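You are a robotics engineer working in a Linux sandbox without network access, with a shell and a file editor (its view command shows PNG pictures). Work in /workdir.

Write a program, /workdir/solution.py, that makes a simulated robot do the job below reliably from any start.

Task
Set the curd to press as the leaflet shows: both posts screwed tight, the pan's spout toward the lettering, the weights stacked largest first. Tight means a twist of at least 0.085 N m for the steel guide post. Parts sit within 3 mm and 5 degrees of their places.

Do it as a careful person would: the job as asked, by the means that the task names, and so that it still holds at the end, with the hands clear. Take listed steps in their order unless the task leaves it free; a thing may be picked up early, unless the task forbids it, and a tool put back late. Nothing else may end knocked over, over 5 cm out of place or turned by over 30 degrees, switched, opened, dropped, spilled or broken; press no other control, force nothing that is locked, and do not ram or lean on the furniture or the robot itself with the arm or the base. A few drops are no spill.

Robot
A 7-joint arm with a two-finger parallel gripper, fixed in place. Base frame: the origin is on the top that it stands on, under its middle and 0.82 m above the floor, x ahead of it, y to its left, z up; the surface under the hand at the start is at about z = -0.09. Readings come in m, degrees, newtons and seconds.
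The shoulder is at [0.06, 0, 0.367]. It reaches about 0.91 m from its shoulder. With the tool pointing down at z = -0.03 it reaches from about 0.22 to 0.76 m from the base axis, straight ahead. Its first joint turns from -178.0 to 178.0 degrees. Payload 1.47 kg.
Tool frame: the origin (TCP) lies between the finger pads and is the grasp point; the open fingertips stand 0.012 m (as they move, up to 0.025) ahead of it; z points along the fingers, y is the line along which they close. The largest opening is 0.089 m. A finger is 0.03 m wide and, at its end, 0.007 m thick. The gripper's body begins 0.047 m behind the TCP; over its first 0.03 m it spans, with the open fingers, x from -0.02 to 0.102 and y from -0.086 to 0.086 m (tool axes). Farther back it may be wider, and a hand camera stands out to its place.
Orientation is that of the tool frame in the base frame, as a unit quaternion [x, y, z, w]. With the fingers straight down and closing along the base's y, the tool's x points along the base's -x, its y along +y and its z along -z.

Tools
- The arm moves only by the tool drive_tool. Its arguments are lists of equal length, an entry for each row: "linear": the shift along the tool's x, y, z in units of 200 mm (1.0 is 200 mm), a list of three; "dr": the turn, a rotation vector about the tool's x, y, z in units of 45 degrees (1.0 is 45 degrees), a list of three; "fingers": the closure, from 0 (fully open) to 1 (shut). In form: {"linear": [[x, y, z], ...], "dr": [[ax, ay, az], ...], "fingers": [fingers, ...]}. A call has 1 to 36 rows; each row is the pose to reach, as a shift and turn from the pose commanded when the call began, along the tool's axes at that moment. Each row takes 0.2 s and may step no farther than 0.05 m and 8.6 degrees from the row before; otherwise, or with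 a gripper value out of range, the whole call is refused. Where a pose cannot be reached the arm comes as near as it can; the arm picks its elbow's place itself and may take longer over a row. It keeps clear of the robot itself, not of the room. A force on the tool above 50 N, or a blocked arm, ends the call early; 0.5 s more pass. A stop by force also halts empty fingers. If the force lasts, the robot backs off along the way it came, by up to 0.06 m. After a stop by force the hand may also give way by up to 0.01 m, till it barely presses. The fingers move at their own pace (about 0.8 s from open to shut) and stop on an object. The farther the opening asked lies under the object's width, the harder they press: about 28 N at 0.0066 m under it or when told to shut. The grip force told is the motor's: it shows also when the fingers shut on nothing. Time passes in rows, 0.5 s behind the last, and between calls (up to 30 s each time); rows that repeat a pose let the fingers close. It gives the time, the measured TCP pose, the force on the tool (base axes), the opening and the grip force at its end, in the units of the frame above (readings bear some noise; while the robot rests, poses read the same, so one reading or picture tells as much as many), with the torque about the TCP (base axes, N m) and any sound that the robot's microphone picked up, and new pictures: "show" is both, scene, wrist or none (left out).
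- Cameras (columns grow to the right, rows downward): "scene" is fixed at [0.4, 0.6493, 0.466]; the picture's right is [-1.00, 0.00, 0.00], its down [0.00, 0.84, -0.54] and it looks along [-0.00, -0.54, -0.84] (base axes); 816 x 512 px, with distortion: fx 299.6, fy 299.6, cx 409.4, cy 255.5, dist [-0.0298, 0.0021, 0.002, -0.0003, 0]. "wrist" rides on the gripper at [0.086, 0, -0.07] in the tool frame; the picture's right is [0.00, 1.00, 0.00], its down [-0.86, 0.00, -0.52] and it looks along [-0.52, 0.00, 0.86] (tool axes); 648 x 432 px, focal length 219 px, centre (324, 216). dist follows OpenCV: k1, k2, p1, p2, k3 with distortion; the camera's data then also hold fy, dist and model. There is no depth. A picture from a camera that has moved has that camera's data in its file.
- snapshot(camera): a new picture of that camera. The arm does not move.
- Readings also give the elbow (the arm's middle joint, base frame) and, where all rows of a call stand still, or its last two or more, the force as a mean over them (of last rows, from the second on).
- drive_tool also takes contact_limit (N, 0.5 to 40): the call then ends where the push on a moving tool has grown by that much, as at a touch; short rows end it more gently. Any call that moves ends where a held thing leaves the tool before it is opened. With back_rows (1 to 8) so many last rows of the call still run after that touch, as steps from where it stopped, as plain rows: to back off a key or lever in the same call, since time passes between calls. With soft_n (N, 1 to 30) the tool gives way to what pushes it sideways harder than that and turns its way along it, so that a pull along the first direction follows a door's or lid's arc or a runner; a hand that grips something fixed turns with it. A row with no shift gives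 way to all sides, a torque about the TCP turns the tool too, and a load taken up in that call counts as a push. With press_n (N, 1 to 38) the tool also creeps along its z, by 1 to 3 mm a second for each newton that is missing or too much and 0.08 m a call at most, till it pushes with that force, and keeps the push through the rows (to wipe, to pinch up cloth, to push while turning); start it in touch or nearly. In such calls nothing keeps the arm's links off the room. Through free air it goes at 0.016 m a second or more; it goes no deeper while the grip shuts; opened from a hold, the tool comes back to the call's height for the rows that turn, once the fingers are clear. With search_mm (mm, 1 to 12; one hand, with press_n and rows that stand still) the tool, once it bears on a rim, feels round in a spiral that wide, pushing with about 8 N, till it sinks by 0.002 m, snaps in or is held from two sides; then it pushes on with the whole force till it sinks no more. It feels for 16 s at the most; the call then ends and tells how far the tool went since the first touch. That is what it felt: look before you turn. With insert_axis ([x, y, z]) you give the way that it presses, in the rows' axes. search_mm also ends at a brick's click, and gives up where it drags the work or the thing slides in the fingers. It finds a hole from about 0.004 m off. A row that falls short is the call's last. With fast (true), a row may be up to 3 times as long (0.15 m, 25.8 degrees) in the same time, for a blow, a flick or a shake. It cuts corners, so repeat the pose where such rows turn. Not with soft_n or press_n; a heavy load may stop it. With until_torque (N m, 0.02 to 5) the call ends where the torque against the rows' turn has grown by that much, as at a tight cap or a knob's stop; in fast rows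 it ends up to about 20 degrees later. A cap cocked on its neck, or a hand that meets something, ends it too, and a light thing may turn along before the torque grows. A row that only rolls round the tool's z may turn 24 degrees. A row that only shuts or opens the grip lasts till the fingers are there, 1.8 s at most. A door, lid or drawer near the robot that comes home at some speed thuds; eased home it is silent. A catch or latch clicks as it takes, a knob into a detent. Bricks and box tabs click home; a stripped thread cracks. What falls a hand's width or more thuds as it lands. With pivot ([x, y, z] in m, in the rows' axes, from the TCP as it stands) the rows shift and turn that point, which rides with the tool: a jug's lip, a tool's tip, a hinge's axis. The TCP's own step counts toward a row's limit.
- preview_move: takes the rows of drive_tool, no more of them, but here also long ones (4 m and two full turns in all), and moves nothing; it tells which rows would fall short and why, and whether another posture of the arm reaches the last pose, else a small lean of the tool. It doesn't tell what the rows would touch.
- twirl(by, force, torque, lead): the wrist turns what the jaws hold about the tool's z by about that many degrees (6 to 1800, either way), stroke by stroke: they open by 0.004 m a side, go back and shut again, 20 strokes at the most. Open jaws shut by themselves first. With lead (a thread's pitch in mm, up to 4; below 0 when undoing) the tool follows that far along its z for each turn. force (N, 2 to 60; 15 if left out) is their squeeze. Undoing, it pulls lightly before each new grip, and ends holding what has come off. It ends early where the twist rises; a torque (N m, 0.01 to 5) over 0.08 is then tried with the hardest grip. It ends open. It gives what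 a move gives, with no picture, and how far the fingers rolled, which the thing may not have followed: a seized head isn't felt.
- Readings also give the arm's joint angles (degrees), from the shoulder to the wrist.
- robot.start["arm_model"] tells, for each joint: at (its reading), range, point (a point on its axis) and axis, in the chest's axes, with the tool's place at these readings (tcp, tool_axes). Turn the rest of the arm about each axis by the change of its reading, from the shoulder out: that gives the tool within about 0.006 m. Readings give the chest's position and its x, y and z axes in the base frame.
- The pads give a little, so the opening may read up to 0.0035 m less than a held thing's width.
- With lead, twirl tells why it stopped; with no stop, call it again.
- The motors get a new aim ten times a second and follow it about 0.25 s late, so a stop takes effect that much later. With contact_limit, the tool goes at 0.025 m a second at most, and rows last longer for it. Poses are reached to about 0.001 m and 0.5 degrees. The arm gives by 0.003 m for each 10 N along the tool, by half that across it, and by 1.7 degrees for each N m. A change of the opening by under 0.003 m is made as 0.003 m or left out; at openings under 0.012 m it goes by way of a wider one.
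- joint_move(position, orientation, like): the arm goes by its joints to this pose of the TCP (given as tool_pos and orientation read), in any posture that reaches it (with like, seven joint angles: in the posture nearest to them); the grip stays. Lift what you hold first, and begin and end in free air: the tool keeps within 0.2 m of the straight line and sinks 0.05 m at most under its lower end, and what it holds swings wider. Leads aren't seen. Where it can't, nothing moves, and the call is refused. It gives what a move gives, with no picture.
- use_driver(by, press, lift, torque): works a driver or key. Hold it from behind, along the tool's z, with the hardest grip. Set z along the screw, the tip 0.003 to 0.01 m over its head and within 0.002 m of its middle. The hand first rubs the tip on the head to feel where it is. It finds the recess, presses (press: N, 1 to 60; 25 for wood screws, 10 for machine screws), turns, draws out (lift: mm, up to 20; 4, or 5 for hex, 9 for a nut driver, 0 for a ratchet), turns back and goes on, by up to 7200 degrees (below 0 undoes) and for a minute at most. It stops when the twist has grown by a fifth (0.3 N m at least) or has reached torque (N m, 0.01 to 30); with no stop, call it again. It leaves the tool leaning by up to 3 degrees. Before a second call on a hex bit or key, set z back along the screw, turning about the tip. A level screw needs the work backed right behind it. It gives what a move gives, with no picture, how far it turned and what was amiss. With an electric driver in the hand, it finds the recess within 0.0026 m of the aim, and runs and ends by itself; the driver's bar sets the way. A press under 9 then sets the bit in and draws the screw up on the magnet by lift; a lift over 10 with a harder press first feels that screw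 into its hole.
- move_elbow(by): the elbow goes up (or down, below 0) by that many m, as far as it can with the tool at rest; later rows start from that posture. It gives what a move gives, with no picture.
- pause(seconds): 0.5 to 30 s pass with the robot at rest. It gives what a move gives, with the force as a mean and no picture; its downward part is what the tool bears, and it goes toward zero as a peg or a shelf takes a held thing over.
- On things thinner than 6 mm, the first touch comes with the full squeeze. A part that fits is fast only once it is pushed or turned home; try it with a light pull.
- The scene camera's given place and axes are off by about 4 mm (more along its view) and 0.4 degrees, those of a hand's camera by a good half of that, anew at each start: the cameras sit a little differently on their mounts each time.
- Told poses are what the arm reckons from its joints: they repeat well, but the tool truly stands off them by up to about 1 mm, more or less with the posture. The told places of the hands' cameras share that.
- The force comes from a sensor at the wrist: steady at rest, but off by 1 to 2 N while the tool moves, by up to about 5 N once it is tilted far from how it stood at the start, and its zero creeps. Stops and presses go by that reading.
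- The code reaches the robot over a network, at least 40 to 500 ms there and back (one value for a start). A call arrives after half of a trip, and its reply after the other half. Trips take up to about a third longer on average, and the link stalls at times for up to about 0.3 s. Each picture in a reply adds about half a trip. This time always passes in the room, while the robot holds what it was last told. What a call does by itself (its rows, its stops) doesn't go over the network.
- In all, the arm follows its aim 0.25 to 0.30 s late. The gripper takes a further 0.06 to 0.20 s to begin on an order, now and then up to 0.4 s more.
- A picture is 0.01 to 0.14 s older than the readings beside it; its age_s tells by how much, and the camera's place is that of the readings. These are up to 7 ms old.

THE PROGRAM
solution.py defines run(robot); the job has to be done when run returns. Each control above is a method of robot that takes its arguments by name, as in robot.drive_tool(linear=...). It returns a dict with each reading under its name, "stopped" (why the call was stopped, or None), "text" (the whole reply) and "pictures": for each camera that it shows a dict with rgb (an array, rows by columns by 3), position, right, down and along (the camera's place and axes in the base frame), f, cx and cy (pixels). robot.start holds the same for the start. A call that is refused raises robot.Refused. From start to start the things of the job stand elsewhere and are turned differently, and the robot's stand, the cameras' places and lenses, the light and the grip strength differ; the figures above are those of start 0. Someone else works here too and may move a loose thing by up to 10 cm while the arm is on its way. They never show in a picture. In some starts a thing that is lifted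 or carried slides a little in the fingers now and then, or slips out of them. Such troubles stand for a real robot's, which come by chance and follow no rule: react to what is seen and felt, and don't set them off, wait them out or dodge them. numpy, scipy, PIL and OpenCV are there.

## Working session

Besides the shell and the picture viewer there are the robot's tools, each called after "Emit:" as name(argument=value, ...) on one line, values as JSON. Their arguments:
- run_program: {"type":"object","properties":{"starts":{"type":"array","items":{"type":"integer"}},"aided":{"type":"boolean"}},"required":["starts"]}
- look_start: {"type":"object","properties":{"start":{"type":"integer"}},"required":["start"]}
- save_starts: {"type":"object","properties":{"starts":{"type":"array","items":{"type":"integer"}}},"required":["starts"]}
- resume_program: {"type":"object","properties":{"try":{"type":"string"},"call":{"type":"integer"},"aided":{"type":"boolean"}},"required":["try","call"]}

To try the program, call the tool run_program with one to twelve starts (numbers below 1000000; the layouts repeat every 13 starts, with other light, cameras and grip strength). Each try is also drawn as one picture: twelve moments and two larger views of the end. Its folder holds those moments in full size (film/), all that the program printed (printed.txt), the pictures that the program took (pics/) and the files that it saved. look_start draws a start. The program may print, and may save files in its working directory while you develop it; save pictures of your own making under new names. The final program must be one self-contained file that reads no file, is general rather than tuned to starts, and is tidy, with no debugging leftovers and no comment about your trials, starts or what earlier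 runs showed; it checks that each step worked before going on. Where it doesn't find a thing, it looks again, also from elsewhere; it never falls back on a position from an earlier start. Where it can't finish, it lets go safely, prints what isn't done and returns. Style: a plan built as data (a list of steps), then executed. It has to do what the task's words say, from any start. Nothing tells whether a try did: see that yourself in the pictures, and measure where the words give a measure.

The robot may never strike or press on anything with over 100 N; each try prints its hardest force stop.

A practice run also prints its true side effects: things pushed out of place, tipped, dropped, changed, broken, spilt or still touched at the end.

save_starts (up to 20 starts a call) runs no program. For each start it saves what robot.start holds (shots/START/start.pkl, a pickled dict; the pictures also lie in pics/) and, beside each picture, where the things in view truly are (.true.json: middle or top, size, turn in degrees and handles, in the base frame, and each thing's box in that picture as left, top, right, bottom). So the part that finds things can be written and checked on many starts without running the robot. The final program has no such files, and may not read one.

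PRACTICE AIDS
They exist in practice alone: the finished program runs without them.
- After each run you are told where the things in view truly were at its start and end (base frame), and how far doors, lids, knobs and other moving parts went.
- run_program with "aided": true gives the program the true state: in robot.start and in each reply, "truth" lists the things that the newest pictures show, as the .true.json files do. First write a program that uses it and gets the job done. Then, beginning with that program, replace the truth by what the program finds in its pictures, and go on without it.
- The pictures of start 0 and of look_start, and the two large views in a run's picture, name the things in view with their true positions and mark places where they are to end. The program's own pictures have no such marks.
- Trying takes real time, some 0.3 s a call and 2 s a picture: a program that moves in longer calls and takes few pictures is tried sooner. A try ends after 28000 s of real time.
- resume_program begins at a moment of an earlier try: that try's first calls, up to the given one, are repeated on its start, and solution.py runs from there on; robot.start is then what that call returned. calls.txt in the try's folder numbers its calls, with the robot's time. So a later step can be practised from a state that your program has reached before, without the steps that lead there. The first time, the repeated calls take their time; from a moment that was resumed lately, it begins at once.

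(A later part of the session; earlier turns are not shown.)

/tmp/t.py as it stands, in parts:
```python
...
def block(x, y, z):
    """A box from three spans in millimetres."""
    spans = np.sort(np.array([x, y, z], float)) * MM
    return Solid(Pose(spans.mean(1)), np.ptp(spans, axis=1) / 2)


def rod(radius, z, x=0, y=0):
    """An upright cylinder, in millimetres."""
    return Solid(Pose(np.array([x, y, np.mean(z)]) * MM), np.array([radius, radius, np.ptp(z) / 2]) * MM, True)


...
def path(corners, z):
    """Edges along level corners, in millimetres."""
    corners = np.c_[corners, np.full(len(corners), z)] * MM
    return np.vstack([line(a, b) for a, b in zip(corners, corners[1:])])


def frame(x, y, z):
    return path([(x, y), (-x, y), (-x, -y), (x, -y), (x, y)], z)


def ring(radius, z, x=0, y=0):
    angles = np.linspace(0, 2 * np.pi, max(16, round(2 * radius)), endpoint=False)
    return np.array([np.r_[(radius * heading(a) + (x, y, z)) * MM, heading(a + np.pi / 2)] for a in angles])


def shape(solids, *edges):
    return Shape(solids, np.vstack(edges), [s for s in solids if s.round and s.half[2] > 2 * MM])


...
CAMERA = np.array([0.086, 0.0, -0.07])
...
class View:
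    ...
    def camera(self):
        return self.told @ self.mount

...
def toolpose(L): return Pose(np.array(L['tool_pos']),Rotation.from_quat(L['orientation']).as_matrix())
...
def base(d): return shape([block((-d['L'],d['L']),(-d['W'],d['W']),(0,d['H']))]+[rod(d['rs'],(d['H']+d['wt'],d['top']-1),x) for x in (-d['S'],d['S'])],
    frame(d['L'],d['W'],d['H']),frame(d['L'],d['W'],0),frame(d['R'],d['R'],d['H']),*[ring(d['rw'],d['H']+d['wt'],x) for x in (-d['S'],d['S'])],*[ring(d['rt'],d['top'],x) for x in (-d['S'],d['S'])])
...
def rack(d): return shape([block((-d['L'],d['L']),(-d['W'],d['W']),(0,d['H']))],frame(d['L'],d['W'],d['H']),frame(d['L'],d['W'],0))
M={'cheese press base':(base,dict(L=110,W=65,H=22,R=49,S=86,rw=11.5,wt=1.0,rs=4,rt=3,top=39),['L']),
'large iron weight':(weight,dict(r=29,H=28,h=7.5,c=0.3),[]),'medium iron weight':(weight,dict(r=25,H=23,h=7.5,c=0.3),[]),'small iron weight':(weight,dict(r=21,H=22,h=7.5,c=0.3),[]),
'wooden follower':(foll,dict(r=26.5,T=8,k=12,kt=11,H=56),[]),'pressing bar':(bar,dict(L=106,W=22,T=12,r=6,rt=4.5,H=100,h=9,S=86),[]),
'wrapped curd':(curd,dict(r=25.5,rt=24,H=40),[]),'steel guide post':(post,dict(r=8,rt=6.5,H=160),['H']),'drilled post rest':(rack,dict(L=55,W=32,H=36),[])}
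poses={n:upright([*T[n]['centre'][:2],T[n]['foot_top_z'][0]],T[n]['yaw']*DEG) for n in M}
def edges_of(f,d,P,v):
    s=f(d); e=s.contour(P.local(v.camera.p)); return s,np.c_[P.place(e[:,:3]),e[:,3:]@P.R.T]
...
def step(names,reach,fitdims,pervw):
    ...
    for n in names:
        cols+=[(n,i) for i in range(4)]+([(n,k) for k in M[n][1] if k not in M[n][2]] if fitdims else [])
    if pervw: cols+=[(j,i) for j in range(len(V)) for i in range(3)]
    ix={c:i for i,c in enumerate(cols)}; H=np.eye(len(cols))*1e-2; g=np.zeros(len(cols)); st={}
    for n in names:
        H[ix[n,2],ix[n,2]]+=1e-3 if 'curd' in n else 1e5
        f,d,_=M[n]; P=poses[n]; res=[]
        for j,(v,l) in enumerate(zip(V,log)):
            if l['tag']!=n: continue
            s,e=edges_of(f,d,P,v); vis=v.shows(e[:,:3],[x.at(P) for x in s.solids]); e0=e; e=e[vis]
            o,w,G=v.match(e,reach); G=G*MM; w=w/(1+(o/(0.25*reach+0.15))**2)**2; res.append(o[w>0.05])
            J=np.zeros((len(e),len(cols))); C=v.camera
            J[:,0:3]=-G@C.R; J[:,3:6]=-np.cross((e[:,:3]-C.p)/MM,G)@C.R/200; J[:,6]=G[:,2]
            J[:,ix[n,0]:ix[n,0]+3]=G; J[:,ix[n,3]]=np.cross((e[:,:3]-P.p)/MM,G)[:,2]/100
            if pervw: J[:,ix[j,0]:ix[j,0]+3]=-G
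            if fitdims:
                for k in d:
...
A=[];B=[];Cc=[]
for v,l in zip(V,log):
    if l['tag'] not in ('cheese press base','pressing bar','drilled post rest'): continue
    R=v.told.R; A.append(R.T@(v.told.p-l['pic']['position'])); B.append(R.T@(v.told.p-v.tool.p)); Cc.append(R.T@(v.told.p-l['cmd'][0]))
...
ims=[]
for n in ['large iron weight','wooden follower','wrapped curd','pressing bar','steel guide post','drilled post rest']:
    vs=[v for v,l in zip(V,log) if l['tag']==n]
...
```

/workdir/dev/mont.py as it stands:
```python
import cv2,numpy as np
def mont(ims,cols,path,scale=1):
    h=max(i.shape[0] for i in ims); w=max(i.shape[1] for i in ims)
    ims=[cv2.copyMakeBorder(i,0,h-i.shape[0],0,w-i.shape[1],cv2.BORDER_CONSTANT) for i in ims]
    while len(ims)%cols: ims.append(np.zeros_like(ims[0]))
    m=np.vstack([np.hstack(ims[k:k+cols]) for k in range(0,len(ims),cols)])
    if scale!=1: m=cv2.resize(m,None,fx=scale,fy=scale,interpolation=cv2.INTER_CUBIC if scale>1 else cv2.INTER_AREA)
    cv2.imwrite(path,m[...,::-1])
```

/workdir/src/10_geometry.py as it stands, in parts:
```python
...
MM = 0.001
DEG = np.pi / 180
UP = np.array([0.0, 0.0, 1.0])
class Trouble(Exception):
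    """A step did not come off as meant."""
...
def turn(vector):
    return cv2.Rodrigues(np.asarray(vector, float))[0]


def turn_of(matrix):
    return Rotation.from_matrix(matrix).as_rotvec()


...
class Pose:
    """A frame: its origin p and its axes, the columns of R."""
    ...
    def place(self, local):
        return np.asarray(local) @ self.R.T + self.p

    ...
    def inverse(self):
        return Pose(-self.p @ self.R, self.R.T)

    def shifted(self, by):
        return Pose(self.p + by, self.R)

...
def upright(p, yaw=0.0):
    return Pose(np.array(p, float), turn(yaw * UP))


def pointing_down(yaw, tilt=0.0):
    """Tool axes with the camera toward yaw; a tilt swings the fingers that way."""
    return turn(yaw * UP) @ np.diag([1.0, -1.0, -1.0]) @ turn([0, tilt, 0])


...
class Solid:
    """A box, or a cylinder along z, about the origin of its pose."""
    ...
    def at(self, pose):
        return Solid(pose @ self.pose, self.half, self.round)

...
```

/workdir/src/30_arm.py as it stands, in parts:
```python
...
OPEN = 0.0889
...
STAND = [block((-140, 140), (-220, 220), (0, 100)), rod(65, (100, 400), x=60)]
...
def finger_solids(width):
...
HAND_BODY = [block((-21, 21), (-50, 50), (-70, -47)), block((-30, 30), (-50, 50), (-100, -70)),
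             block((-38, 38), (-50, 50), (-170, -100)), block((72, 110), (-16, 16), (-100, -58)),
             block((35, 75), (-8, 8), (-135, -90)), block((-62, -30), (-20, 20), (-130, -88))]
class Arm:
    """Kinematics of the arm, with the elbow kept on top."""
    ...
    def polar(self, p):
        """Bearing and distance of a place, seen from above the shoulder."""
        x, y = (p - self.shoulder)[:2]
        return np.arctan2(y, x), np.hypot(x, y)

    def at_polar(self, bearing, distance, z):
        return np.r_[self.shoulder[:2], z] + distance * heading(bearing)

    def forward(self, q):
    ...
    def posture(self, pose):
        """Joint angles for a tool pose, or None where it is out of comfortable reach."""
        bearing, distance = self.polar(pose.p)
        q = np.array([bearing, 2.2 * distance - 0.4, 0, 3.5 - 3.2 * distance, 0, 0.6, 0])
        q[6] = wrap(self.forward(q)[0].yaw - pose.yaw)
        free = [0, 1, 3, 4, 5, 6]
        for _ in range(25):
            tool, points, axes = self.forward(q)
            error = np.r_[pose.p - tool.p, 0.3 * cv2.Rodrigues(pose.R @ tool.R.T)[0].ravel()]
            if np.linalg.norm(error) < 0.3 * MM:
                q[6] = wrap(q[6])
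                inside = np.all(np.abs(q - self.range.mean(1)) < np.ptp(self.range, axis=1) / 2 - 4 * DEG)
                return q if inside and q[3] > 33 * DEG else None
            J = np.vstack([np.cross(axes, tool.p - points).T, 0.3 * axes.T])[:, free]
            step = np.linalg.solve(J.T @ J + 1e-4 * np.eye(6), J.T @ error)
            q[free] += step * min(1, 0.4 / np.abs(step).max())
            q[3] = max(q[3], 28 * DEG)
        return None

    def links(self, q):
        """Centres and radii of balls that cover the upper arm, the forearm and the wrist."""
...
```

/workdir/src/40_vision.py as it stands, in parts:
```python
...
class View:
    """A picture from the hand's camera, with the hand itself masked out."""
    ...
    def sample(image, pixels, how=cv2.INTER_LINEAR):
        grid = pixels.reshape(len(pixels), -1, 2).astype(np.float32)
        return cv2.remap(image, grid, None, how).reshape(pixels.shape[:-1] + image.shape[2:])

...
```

View /workdir/pics/a.png

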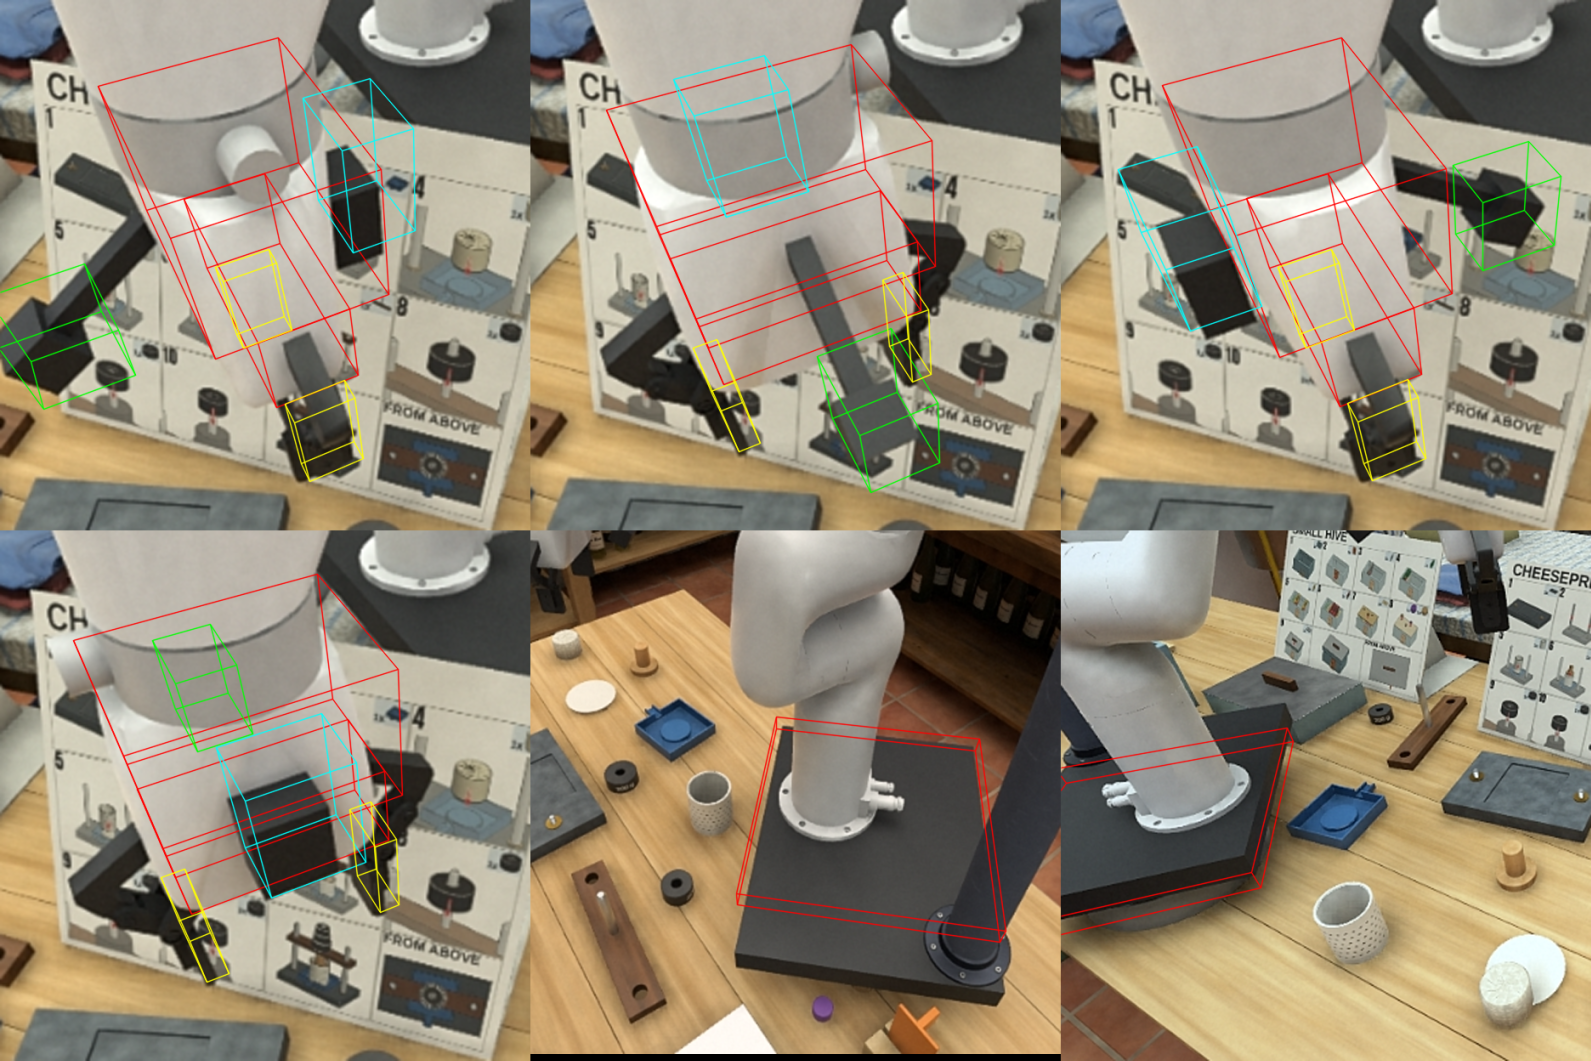

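```bash
cd /workdir && python3 -c "
import pickle,numpy as np
np.set_printoptions(precision=1,suppress=True,linewidth=170)
log,T=pickle.load(open('runs/007_start12/log.pkl','rb'))
prev=0
for i,l in enumerate(log):
    L=l['last']; d=(np.array(L['tool_pos'])-l['cmd'][0])*1000
    extra=[x for x in L['text'].split('\n') if not x.startswith(('time','tool_pos','orient','force','ft_','width','grasp','joint angles','elbow','chest','pictures','truth'))]
    if i<16 or extra and any('allow' not in x for x in extra): print(i,l['tag'][:8],d,np.array(L['joint angles']),[x[:230] for x in extra])
" | head -30
```

```text
0 cheese p [-0.7  0.1  0. ] [ -5.1  22.4   1.3 139.4  -1.3  18.3 140.8] ['mean force: [0.38, -0.23, -0.04]', "joints allow a turn about the tool's z of: [80.0, -360.0]"]
1 cheese p [-0.5  0.6  0.2] [-17.3  22.3  15.  140.8 -18.2  18.4  87.3] ['mean force: [0.46, -0.12, -0.11]', "joints allow a turn about the tool's z of: [150.0, -300.0]"]
2 cheese p [0.2 0.  0. ] [-39.2  16.2  28.  154.7 -35.4  13.2  26.1] ['mean force: [-0.07, 0.17, -0.09]', "joints allow a turn about the tool's z of: [230.0, -230.0]"]
3 cheese p [0.  0.2 0.5] [-32.1  38.9  30.8 111.1 -22.6  57.5  15.9] ['mean force: [0.31, -0.07, 0.29]', "joints allow a turn about the tool's z of: [210.0, -210.0]"]
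4 cheese p [-0.2  0.5  0.5] [ 42.3  29.6 -53.6 165.5 -38.6 -38.   39.3] ['mean force: [0.3, -0.46, 0.6]', "joints allow a turn about the tool's z of: [270.0, -270.0]"]
5 cheese p [-0.1 -0.   0. ] [  25.2   49.4  -47.6  111.8 -126.4  -44.    59. ] ['mean force: [0.03, 0.2, 0.08]', "joints allow a turn about the tool's z of: [130.0, -270.0]"]
6 cheese p [-0.4 -0.1 -0.2] [  18.2   44.9  -32.5  106.9 -142.7  -39.     6.8] ['mean force: [-0.1, -0.07, -0.32]', "joints allow a turn about the tool's z of: [190.0, -210.0]"]
7 blue whe [-0.2 -0.1  0.3] [  66.6   53.   -68.9  144.1 -122.8  -55.7  117. ] ['mean force: [0.22, 0.09, 0.09]', "joints allow a turn about the tool's z of: [70.0, -350.0]"]
8 wrapped  [ -6.6 230.9   8.7] [ 33.2  86.4 -80.6 129.7 -87.5 -89.8 175.7] ['out of reach, approached as far as the arm can: row 16 (row 16: joint 7 at its end (1 is at the shoulder); short by 0.013 m and 6.0 degrees)', "joints allow a turn about the tool's z of: [0.0, -350.0]"]
9 wrapped  [-47.6 215.4  10.2] [ 31.4  66.9 -73.9 137.1 -96.4 -72.1 101.6] ['mean force: [0.49, 0.19, 0.2]', "joints allow a turn about the tool's z of: [70.0, -340.0]"]
10 wrapped  [ -4.6 106.9  -2.3] [ 14.9  66.4 -70.6 132.7 -99.2 -69.4  21.2] ['mean force: [0.13, -0.17, -0.04]', "joints allow a turn about the tool's z of: [150.0, -260.0]"]
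11 wrapped  [ -7.2 271.4  12.4] [  41.4   76.2  -75.7  116.4 -110.9  -70.2   63.5] ['mean force: [0.15, 0.21, 0.26]', "joints allow a turn about the tool's z of: [110.0, -290.0]"]
12 wrapped  [ -5.  164.2   2.4] [ -9.5  59.6 -49.2 131.1 -94.5 -73.5   6.6] ['mean force: [0.31, 0.19, -0.51]', "joints allow a turn about the tool's z of: [160.0, -180.0]"]
13 wrapped  [ 34.8 217.5   4.6] [  12.5   51.7  -56.3  121.2 -113.7  -55.5  -25.1] ['mean force: [-0.22, -0.2, -0.07]', "joints allow a turn about the tool's z of: [200.0, -200.0]"]
14 wrapped  [ -6.5 231.5   8.7] [   7.2   39.7  -44.9  125.9 -124.6  -44.1  -87.1] ['mean force: [0.04, 0.25, 0.07]', "joints allow a turn about the tool's z of: [280.0, -130.0]"]
15 perforat [ 20.7 -66.8 -19.4] [  -4.9   71.9  -74.   124.9 -101.8  -75.2  150.9] ['mean force: [0.14, 0.37, -0.09]', "joints allow a turn about the tool's z of: [20.0, -360.0]"]
16 perforat [-21.  -79.8 -17.3] [  -7.4   62.4  -70.9  130.9 -106.8  -66.2   77.3] ['mean force: [0.14, 0.33, -0.01]', "joints allow a turn about the tool's z of: [100.0, -310.0]"]
17 perforat [ 23.2 -16.8 -15.1] [  11.4   60.7  -68.8  123.9 -121.7  -51.1   41.1] ['mean force: [-0.21, -0.1, -0.06]', "joints allow a turn about the tool's z of: [140.0, -260.0]"]
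18 perforat [ 61.8 -83.5 -23.4] [ -26.7   48.5  -45.9  113.  -129.3  -51.8  -38.8] ['mean force: [-0.27, 0.28, 0.24]', "joints allow a turn about the tool's z of: [230.0, -170.0]"]
19 perforat [ 21.3 -67.3 -19. ] [ -37.    38.   -30.   117.9 -145.   -42.5  -96.7] ['mean force: [0.11, 0.38, 0.14]', "joints allow a turn about the tool's z of: [300.0, -100.0]"]
20 wooden f [-222.6   85.7   11.4] [  24.2   46.4  -78.8  166.3 -100.5  -52.6  119.1] ['mean force: [-0.38, 0.41, -0.2]', "joints allow a turn about the tool's z of: [60.0, -360.0]"]
21 wooden f [-256.    52.5   10.8] [  22.8   33.6  -88.8  168.5 -115.2  -42.4   51. ] ['mean force: [-0.01, 0.43, -0.05]', "joints allow a turn about the tool's z of: [20.0, -30.0]"]
22 wooden f [-173.9   14.3   16.8] [   4.3   29.2  -74.2  162.2 -117.8  -36.6   21.3] ["out of reach, approached as far as the arm can: row 5 (row 5: the arm would meet the robot's body; short by 0.006 m and 5.0 degrees)", "joints allow a turn about the tool's z of: [80.0, 0.0]"]
23 wooden f [-178.5  119.7   27.7] [  47.2   53.7  -75.4  139.7 -126.   -57.7   78.1] ['mean force: [0.1, 0.37, 0.34]', "joints allow a turn about the tool's z of: [110.0, -300.0]"]
24 wooden f [-175.    50.8   20.7] [-37.5  39.1 -46.2 163.9 -98.4 -53.2 -16.3] ['mean force: [0.23, -0.09, -0.44]', "joints allow a turn about the tool's z of: [80.0, -20.0]"]
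25 wooden f [-151.8   80.    19.1] [   3.7   19.7  -53.2  148.  -138.   -34.7   -6.1] ['mean force: [0.27, 0.21, -0.37]', "joints allow a turn about the tool's z of: [210.0, -210.0]"]
26 wooden f [-177.1   92.    24.7] [  -9.2   14.7  -32.7  151.5 -144.4  -26.5  -64.2] ['mean force: [-0.2, 0.05, -0.2]', "joints allow a turn about the tool's z of: [280.0, -140.0]"]
27 pressing [-159.8 -225.2   74.8] [  74.7   40.7 -124.6  172.  -131.7  -55.2  -35. ] ['mean force: [-0.14, -0.5, -0.05]', "joints allow a turn about the tool's z of: [0.0, 0.0]"]
28 pressing [-132.7 -248.7   74. ] [  77.8   45.2 -131.5  167.6 -138.6  -63.7  -37.1] ["out of reach, approached as far as the arm can: row 4 (row 4: the arm would meet the robot's body; short by 0.003 m and 7.0 degrees)", "joints allow a turn about the tool's z of: [20.0, 0.0]"]
29 pressing [ -78.4 -173.2   76. ] [ 118.    26.6 -154.2  162.7 -154.9  -50.1  -13.4] ["out of reach, approached as far as the arm can: row 2 (row 2: the arm would meet the robot's body; short by 0.004 m and 4.0 degrees)", "joints allow a turn about the tool's z of: [30.0, 0.0]"]
```

```bash
cd /workdir
python3 - <<'EOF'
import re
s=open('/workdir/src/30_arm.py').read()
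s=s.replace("return q if inside and q[3] > 33 * DEG else None","return q if inside and q[3] > 33 * DEG and abs(q[4]) < 60 * DEG else None")
open('/workdir/src/30_arm.py','w').write(s)
s=open('/workdir/src/40_vision.py').read()
s=s.replace("""        grid = pixels.reshape(len(pixels), -1, 2).astype(np.float32)
""","""        if not len(pixels):
            return np.zeros(pixels.shape[:-1] + image.shape[2:], image.dtype)
        grid = pixels.reshape(len(pixels), -1, 2).astype(np.float32)
""")
open('/workdir/src/40_vision.py','w').write(s)
EOF
cat > src/60_hand.py <<'EOF'


# ---------------------------------------------------------------- moving

class Hand:
    """Moves the tool clear of what the bench is known to hold, and takes pictures."""

    def __init__(self, robot, bench):
        self.robot, self.bench, self.arm = robot, bench, Arm(robot.start)
        self.reading = robot.start
        self.aim = self.pose
        self.asked = OPEN
        self.held, self.hold = None, None

    @property
    def pose(self):
        return Pose(np.array(self.reading["tool_pos"]), Rotation.from_quat(self.reading["orientation"]).as_matrix())

    @property
    def width(self):
        return self.reading["width"]

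    def call(self, control, aim=None, **arguments):
        """Run a control of the robot. Tells whether the tool stands at aim afterwards."""
        try:
            self.reading = getattr(self.robot, control)(**arguments)
        except self.robot.Refused as refusal:
            raise Trouble(f"{control} was refused: {refusal}") from None
        miss = (aim or self.pose).inverse() @ self.pose
        arrived = not self.reading["stopped"] and np.linalg.norm(miss.p) < 4 * MM \
            and np.linalg.norm(turn_of(miss.R)) < 2 * DEG
        self.aim = aim if aim and arrived else self.pose
        return arrived

    def rows(self, poses, **options):
        steps = [self.aim.inverse() @ pose for pose in poses]
        return self.call("drive_tool", poses[-1], linear=[(s.p / 0.2).tolist() for s in steps],
                         dr=[(turn_of(s.R) / (45 * DEG)).tolist() for s in steps],
                         fingers=[float(np.clip(1 - self.asked / OPEN, 0, 1))] * len(steps), **options)

    def slide(self, goal, step=15 * MM, **options):
        """A straight move. Tells whether it got there."""
        shift, twist = goal.p - self.aim.p, turn_of(goal.R @ self.aim.R.T)
        count = int(min(35, max(np.linalg.norm(shift) / step, np.linalg.norm(twist) / (4 * DEG))) + 1)
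        shares = (np.arange(count) + 1) / count
        return self.rows([Pose(self.aim.p + k * shift, turn(k * twist) @ self.aim.R) for k in shares], **options)

    def jaws(self, width):
        self.asked = float(np.clip(width, 0, OPEN))
        self.rows([self.aim] * 3)

    def look(self):
        picture = self.robot.snapshot(camera="wrist")["pictures"]["wrist"]
        return View(picture, self.pose, self.width, self.bench.mount)

    def skin(self, width, loaded=True):
        """Points over the hand and what it holds, in the tool's frame."""
        solids = finger_solids(width) + HAND_BODY
        if self.held and loaded:
            solids = solids + [s.at(self.hold) for s in self.held.shape.solids]
        return np.vstack([s.skin(8 * MM) for s in solids])

    def clearance(self, q, skin, solids):
        """The least distance of hand and arm from the solids and from the robot's stand."""
        points = self.arm.forward(q)[0].place(skin)
        balls, radii = self.arm.links(q)
        middle = points.mean(0)
        extent = np.linalg.norm(points - middle, axis=1).max()
        least = min((s.distance(balls) - radii).min() for s in solids)
        least = min(least, 0.05, *((s.distance(balls[-12:]) - radii[-12:]).min() for s in STAND))
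        for solid in solids + STAND:
            if solid.distance(middle) < extent + least:
                least = min(least, solid.distance(points).min())
        return least

    def room(self, poses, skin, solids):
        """The least clearance over tool poses, or -1 where one is out of reach."""
        postures = [self.arm.posture(pose) for pose in poses]
        if any(q is None for q in postures):
            return -1.0
        return min(self.clearance(q, skin, solids) for q in postures)

    def raised(self, pose, level):
        """A pose within reach over the given one."""
        bearing, distance = self.arm.polar(pose.p)
        for out, R in ((distance, pose.R), (np.clip(distance, 0.27, 0.66), pose.R),
                       (np.clip(distance, 0.27, 0.66), pointing_down(pose.yaw))):
            via = Pose(self.arm.at_polar(bearing, out, max(level, pose.p[2])), R)
            if self.arm.posture(via) is not None:
                return via
        return pose

    def route(self, goal):
        """Poses to pass on the lowest way to goal that is clear, or None."""
        start, end = np.radians(self.reading["joint angles"]), self.arm.posture(goal)
        if end is None:
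            return None
        skin, solids = self.skin(self.width), self.bench.solids(self.held)
        margin = min(0.02, 0.8 * min(self.clearance(q, skin, solids) for q in (start, end)))

        def clear(a, b):
            way = np.linspace(a, b, 2 + int(np.abs((b - a) * (1, 1, 1, 1, 0.5, 0.5, 0.4)).max() / (2.5 * DEG)))
            tcp = np.array([self.arm.forward(q)[0].p for q in way])
            return tcp[:, 2].min() > min(tcp[0, 2], tcp[-1, 2]) - 0.04 \
                and np.linalg.norm(tcp - np.linspace(tcp[0], tcp[-1], len(tcp)), axis=1).max() < 0.17 \
                and all(self.clearance(q, skin, solids) > margin for q in way[1:-1])

        if clear(start, end):
            return [goal]
        low = min(self.pose.p[2], goal.p[2])
        for level in np.arange(low + 0.025, self.bench.level + 0.52, 0.025):
            first, last = self.raised(self.pose, level), self.raised(goal, level)
            ends = [self.arm.posture(first), self.arm.posture(last)]
            if any(q is None for q in ends):
                continue
            middle = self.arm.forward(np.mean(ends, axis=0))[0]
            for stops in ([first, last], [first, self.raised(middle, level), last]):
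                postures = [start] + [self.arm.posture(pose) for pose in stops] + [end]
                if all(q is not None for q in postures) and all(map(clear, postures, postures[1:])):
                    return [pose for pose, here, there in zip(stops + [goal], postures, postures[1:])
                            if np.abs(there - here).max() > 0.5 * DEG or pose is goal]
        return None

    def swing(self, goal):
        """Go to goal by the joints, with the elbow on top."""
        return self.call("joint_move", goal, position=goal.p.tolist(),
                         orientation=Rotation.from_matrix(goal.R).as_quat().tolist(),
                         like=np.degrees(self.arm.posture(goal)).tolist())

    def travel(self, goal):
        stops = self.route(goal)
        if stops is None:
            raise Trouble("there is no clear way")
        for stop in stops:
            if not self.swing(stop):
                raise Trouble(f"the move ended early: {self.reading['stopped']}")
EOF
cat > dev/truthbench.py <<'EOF'
import pickle
class TB:
    def __init__(s,start):
        s.T={}
        for t in start['truth']:
            if 'size' in t: s.T[t['name']+('2' if t['name'] in s.T else '')]=t
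        s.level=s.T['cheese press base']['foot_top_z'][0]; s.mount=Pose(np.zeros(3))
        s.obst=[Solid(Pose(np.array([0,0,s.level-0.5])),np.array([2,2,0.5]))]
        for n,t in s.T.items():
            P=upright(t['centre'],t['yaw']*DEG)
            if n.startswith('leaflet'): s.obst.append(Solid(Pose(P.place([0,-0.023,0]),P.R@turn([-29*DEG,0,0])),np.array([0.21,0.002,0.152])))
            else: s.obst.append(Solid(P,np.array(t['size'])/2))
    def solids(s,*a): return s.obst
EOF
cat > dev/e4.py <<'EOF'
def run(robot):
    B=TB(robot.start); H=Hand(robot,B); A=H.arm; log=[]; T=B.T
    H.slide(H.pose.shifted(0.08*UP)); b,_=A.polar(H.pose.p); H.swing(Pose(A.at_polar(b,0.45,H.pose.p[2]),pointing_down(b)))
    skin=H.skin(OPEN)
    for n,t in T.items():
        if n.startswith(('leaflet','steel guide post2')) or not any(k in n for k in ('cheese','whey','wrapped','wooden f','bar','iron','post')): continue
        c=np.array(t['centre']); b,_=A.polar(c); got=0
        if 'steel' in n: c[2]+=0.04
        for psi,x,tilt in [(-140,0,0),(-70,0.03,0),(0,0.086,0),(0,-0.01,-20),(0,0.03,25),(70,0.03,0),(140,0,0)]:
            for d in (0.05,0.07,0.09,0.11,0.13,0.16,0.19):
                R=pointing_down(b+psi*DEG,tilt*DEG); P=Pose(c-R@[x,0,d],R)
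                if H.room([P],skin,B.solids())>0.016 and H.route(P):
                    H.travel(P)
                    dq=np.abs(np.array(H.reading['joint angles'])-np.degrees(A.posture(P))).max()
                    if dq>8: print('posture off',n,psi,tilt,H.reading['joint angles'],np.degrees(A.posture(P)).round())
                    H.rows([H.aim]*2,show='wrist'); L=H.reading
                    log.append(dict(tag=n,pic=L['pictures']['wrist'],last={k:v for k,v in L.items() if k!='pictures'},cmd=(P.p,P.R))); got+=1
                    break
        print(n,got)
        pickle.dump((log,T),open('log.pkl','wb'))
EOF
cat src/10_geometry.py src/30_arm.py src/60_hand.py dev/truthbench.py dev/e4.py > solution.py
```

```text
(no output)
```

Emit:
run_program(starts=[6], aided=true)

```text
start 6: the program ran to its end; ended at 348 s after 160 calls; force stops 0; side effects: none; picture: runs/008_start6/film.png
truly, at the start (base frame, m): cheese press base middle [0.499, -0.022, 0.02], turned 136.0 degrees; blue whey pan middle [0.337, -0.196, 0.011], turned 55.0 degrees; wrapped curd middle [0.599, -0.375, 0.02], turned 96.0 degrees; perforated cheese hoop middle [0.225, -0.024, 0.035], turned 145.0 degrees; wooden follower middle [0.435, -0.35, 0.028], turned -77.0 degrees; pressing bar middle [0.301, 0.173, 0.05], turned -50.0 degrees; large iron weight middle [0.64, -0.13, 0.014], turned -54.0 degrees; medium iron weight middle [0.379, -0.072, 0.011], turned 34.0 degrees; small iron weight middle [0.242, 0.1, 0.011], turned -91.0 degrees; steel guide post middle [0.754, -0.149, 0.088], turned -77.0 degrees; steel guide post middle [0.768, -0.208, 0.088], turned -77.0 degrees; curd stand middle [0.504, -0.253, 0.003], turned -45.0 degrees; leaflet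 middle [0.621, 0.128, 0.133], turned -45.0 degrees; drilled post rest middle [0.761, -0.179, 0.018], turned -77.0 degrees
truly, at the end (base frame, m): cheese press base middle [0.499, -0.022, 0.02], turned 136.0 degrees; blue whey pan middle [0.337, -0.196, 0.011], turned 55.0 degrees; wrapped curd middle [0.599, -0.375, 0.02], turned 96.0 degrees; perforated cheese hoop middle [0.225, -0.024, 0.035], turned 145.0 degrees; wooden follower middle [0.435, -0.35, 0.028], turned -77.0 degrees; pressing bar middle [0.301, 0.173, 0.05], turned -50.0 degrees; large iron weight middle [0.64, -0.13, 0.014], turned -54.0 degrees; medium iron weight middle [0.311, -0.034, 0.011], turned 33.0 degrees; small iron weight middle [0.242, 0.1, 0.011], turned -91.0 degrees; steel guide post middle [0.754, -0.149, 0.088], turned -77.0 degrees; steel guide post middle [0.768, -0.208, 0.088], turned -77.0 degrees; drilled post rest middle [0.761, -0.179, 0.018], turned -77.0 degrees; curd stand middle [0.504, -0.253, 0.003], turned -45.0 degrees; leaflet middle [0.621, 0.128, 0.133], turned -45.0 degrees
cheese press base 7
blue whey pan 6
wrapped curd 6
perforated cheese hoop 1
wooden follower 7
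pressing bar 6
large iron weight 6
medium iron weight 6
small iron weight 2
steel guide post 6
drilled post rest 4
```

```bash
cd /workdir && python3 - <<'EOF'
s=open('dev/dims.py').read()
s=s.replace("007_start12","008_start6")
s=s.replace("M={","""def pan(d):
    a,b,H,s,t=d['a'],d['b'],d['H'],d['s'],d['t']
    walls=[block((-a,a),(b,a),(0,H)),block((-a,a),(-b,-a),(0,H)),block((b,a),(-a,a),(0,H)),block((-b,-a),(-a,a),(0,H)),block((-a,a),(-a,a),(0,d['F'])),rod(d['r'],(d['F'],d['D']))]
    return shape(walls,path([(s,-a),(a,-a),(a,a),(-a,a),(-a,-a),(-s,-a)],H),path([(s,-b),(b,-b),(b,b),(-b,b),(-b,-b),(-s,-b)],H),frame(d['a0'],d['a0'],0),frame(b,b,d['F']),ring(d['r'],d['D']),ring(d['r'],d['F']),path([(s,-a),(s,-t),(-s,-t),(-s,-a)],d['Z']))
M={'blue whey pan':(pan,dict(a=47.5,a0=47,b=45,H=22,F=3,r=25,D=10,s=8,t=73,Z=20),[]),""")
s=s.replace("def edges_of","""poses['blue whey pan']=poses['blue whey pan']@Pose(np.array([0,0.013,0]))
poses['medium iron weight'].p[:2]=0.311,-0.034
def edges_of""")
s=s.replace("            o,w,G=","            if len(e)<5: continue\n            o,w,G=")
s=s.replace("['large iron weight','wooden follower','wrapped curd','pressing bar','steel guide post','drilled post rest']","['blue whey pan','large iron weight','wooden follower','wrapped curd','pressing bar','steel guide post']")
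s=s.replace("('cheese press base','pressing bar','drilled post rest')","('cheese press base','pressing bar','blue whey pan')")
open('dev/dims.py','w').write(s)
EOF
cat src/[1-4]0_*.py dev/dims.py > /tmp/t.py; time python3 /tmp/t.py
```

```text
{'cheese press base': np.float64(0.28402576595544815)} [ 0.16  1.44 -3.69] [-0.02  0.11 -0.22]
[0.28 0.2  0.27 0.37 0.21 0.29 0.17 0.31 0.18 0.11] [-0.01  1.58 -4.  ] [-0.04  0.11  0.01]
[0.12 0.11 0.12 0.3  0.15 0.24 0.13 0.13 0.12 0.08] [-0.01  1.73 -4.77] [-0.06  0.1   0.06]
blue whey pan [ 326.56 -187.52    0.14] {'a': 48.0, 'a0': 47.5, 'b': 45.5, 'H': 21.5, 'F': 3.7, 'r': 25.0, 'D': 9.5, 's': 8.4, 't': 74.5, 'Z': 20.1}
cheese press base [498.22 -20.89   0.15] {'L': 110.0, 'W': 65.1, 'H': 24.8, 'R': 49.2, 'S': 85.1, 'rw': 11.1, 'wt': 2.7, 'rs': 3.9, 'rt': 3.0, 'top': 39.5}
large iron weight [ 639.57 -129.42    0.14] {'r': 29.0, 'H': 26.0, 'h': 7.9, 'c': -0.2}
medium iron weight [310.23 -33.04   0.14] {'r': 24.9, 'H': 22.8, 'h': 7.7, 'c': 0.2}
small iron weight [241.03 100.99   0.14] {'r': 21.0, 'H': 21.1, 'h': 7.2, 'c': 0.3}
wooden follower [ 434.82 -348.87    0.14] {'r': 26.2, 'T': 11.1, 'k': 13.0, 'kt': 12.6, 'H': 55.3}
pressing bar [300.5  173.55   0.14] {'L': 106.5, 'W': 22.2, 'T': 15.0, 'r': 6.0, 'rt': 3.6, 'H': 99.9, 'h': 8.8, 'S': 85.3}
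wrapped curd [ 599.25 -374.52   -0.72] {'r': 25.6, 'rt': 23.6, 'H': 41.0}
steel guide post [ 753.87 -148.56    8.14] {'r': 8.0, 'rt': 5.6, 'H': 160.0}
drilled post rest [ 760.78 -177.78    0.14] {'L': 55.1, 'W': 32.0, 'H': 35.3}
scatter vs told camera [0.12 0.18 0.26] tool reading [0.47 0.44 0.29] command [0.42 0.36 0.35] cam-tool [0.43 0.4  0.36]
real	0m8.352s
user	0m15.433s
sys	0m0.307s
```

View /workdir/pics/a.png

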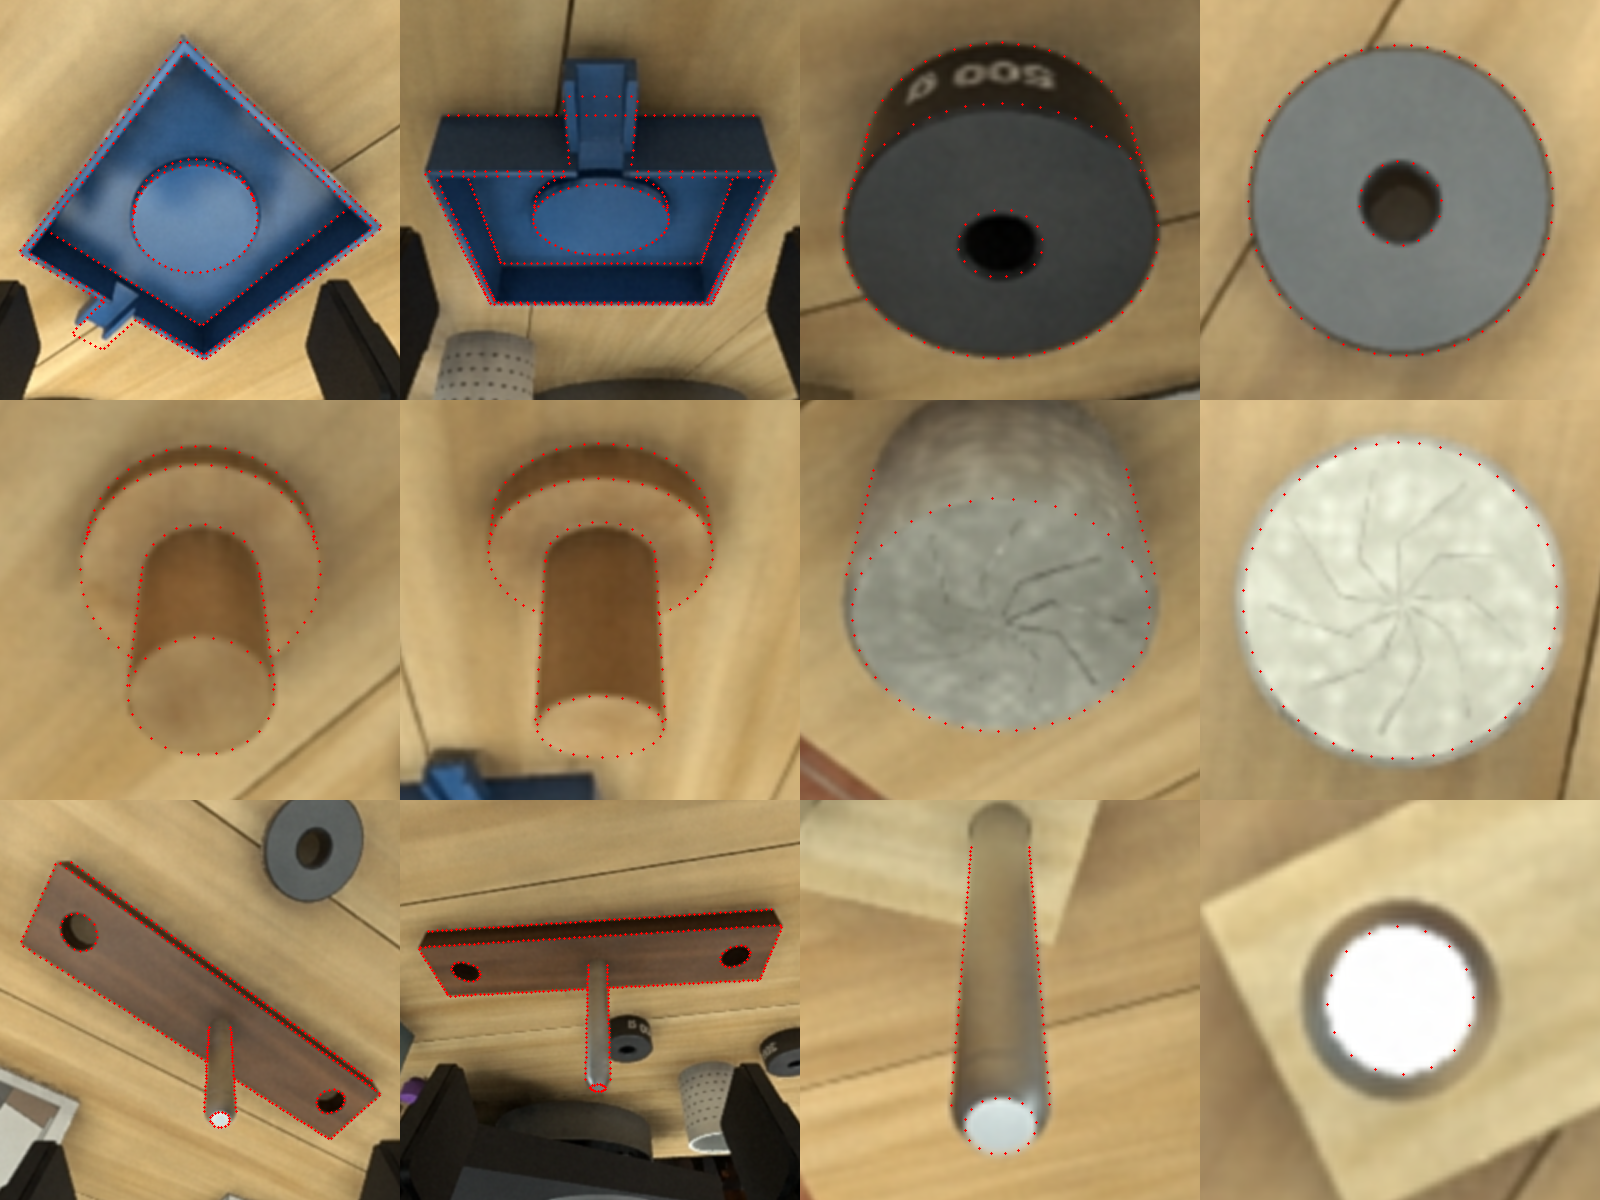

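```bash
cd /workdir
python3 - <<'EOF'
s=open('dev/dims.py').read()
s=s.replace("s=8,t=73,Z=20),[])","s=8,t=74,Z=12),['H'])").replace("top=39),['L'])","top=39),['top'])").replace("H=22,R=49,S=86,rw=11.5,wt=1.0","H=25,R=49,S=85,rw=11,wt=2.0")
s=s.replace("c=0.3),[])","c=0.3),['H'])").replace("T=8,k=12,kt=11,H=56),[])","T=12,k=13,kt=12.6,H=56),['H'])").replace("T=12,r=6,rt=4.5,H=100,h=9,S=86),[])","T=16,r=6,rt=3.6,H=100,h=9,S=85),['H'])").replace("rt=6.5","rt=5.6").replace("a=47.5,a0=47,b=45,H=22,F=3","a=48,a0=48,b=45.5,H=22,F=4")
s=s.replace("M={","M={'perforated cheese hoop':(hoop,dict(r=30.5,h=27.3,H=70),['H']),")
s=s.replace("            if l['tag']!=n: continue","            if l['tag']!=n and not ('hoop' in n and np.linalg.norm(v.camera.p-P.p)<0.3): continue")
s=s.replace("ims=[]\nfor n in","""X=np.vstack([np.c_[toolpose(l['last']).R,np.eye(3)] for l in log]); y=np.concatenate([l['pic']['position']-l['last']['tool_pos'] for l in log])
c=np.linalg.lstsq(X,y,rcond=None)[0]; print('mount, world offset',c/MM,np.std(X@c-y)/MM)
ims=[]
for n in""").replace("['blue whey pan','large iron weight','wooden follower','wrapped curd','pressing bar','steel guide post']","['blue whey pan','cheese press base']")
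open('dev/dims.py','w').write(s)
EOF
cat src/[1-4]0_*.py dev/dims.py > /tmp/t.py; python3 /tmp/t.py | tail -14
```

```text
[0.14 0.11 0.12 0.18 0.22 0.23 0.24 0.14 0.13 0.12 0.09] [-0.09  1.66 -3.8 ] [-0.04  0.13  0.02]
perforated cheese hoop [224.95 -23.24  -0.16] {'r': 30.6, 'h': 28.2, 'H': 70.0}
blue whey pan [ 326.55 -187.69   -0.18] {'a': 47.6, 'a0': 46.6, 'b': 45.1, 'H': 22.0, 'F': 4.3, 'r': 24.7, 'D': 10.1, 's': 7.5, 't': 72.4, 'Z': 12.6}
cheese press base [498.14 -20.88  -0.17] {'L': 109.6, 'W': 64.8, 'H': 24.4, 'R': 49.0, 'S': 84.8, 'rw': 11.0, 'wt': 2.7, 'rs': 3.9, 'rt': 3.0, 'top': 39.0}
large iron weight [ 639.4  -129.37   -0.17] {'r': 28.7, 'H': 28.0, 'h': 7.7, 'c': 0.1}
medium iron weight [310.62 -33.45  -0.17] {'r': 24.8, 'H': 23.0, 'h': 7.7, 'c': 0.7}
small iron weight [241.11 101.22  -0.17] {'r': 21.0, 'H': 22.0, 'h': 7.2, 'c': 0.5}
wooden follower [ 434.77 -348.82   -0.17] {'r': 26.0, 'T': 11.5, 'k': 12.9, 'kt': 12.4, 'H': 56.0}
pressing bar [300.42 173.66  -0.17] {'L': 106.1, 'W': 22.1, 'T': 15.2, 'r': 6.0, 'rt': 3.6, 'H': 100.0, 'h': 8.7, 'S': 85.0}
wrapped curd [ 599.17 -374.44   -0.01] {'r': 25.4, 'rt': 23.5, 'H': 40.0}
steel guide post [ 753.78 -148.51    7.83] {'r': 8.0, 'rt': 5.6, 'H': 160.0}
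drilled post rest [ 760.64 -177.74   -0.17] {'L': 54.9, 'W': 31.9, 'H': 35.6}
scatter vs told camera [0.15 0.2  0.25] tool reading [0.48 0.47 0.26] command [0.43 0.39 0.34] cam-tool [0.43 0.4  0.36]
mount, world offset [ 85.69   0.02 -70.15  -0.09   0.62  -0.09] 0.17356083064633715
```

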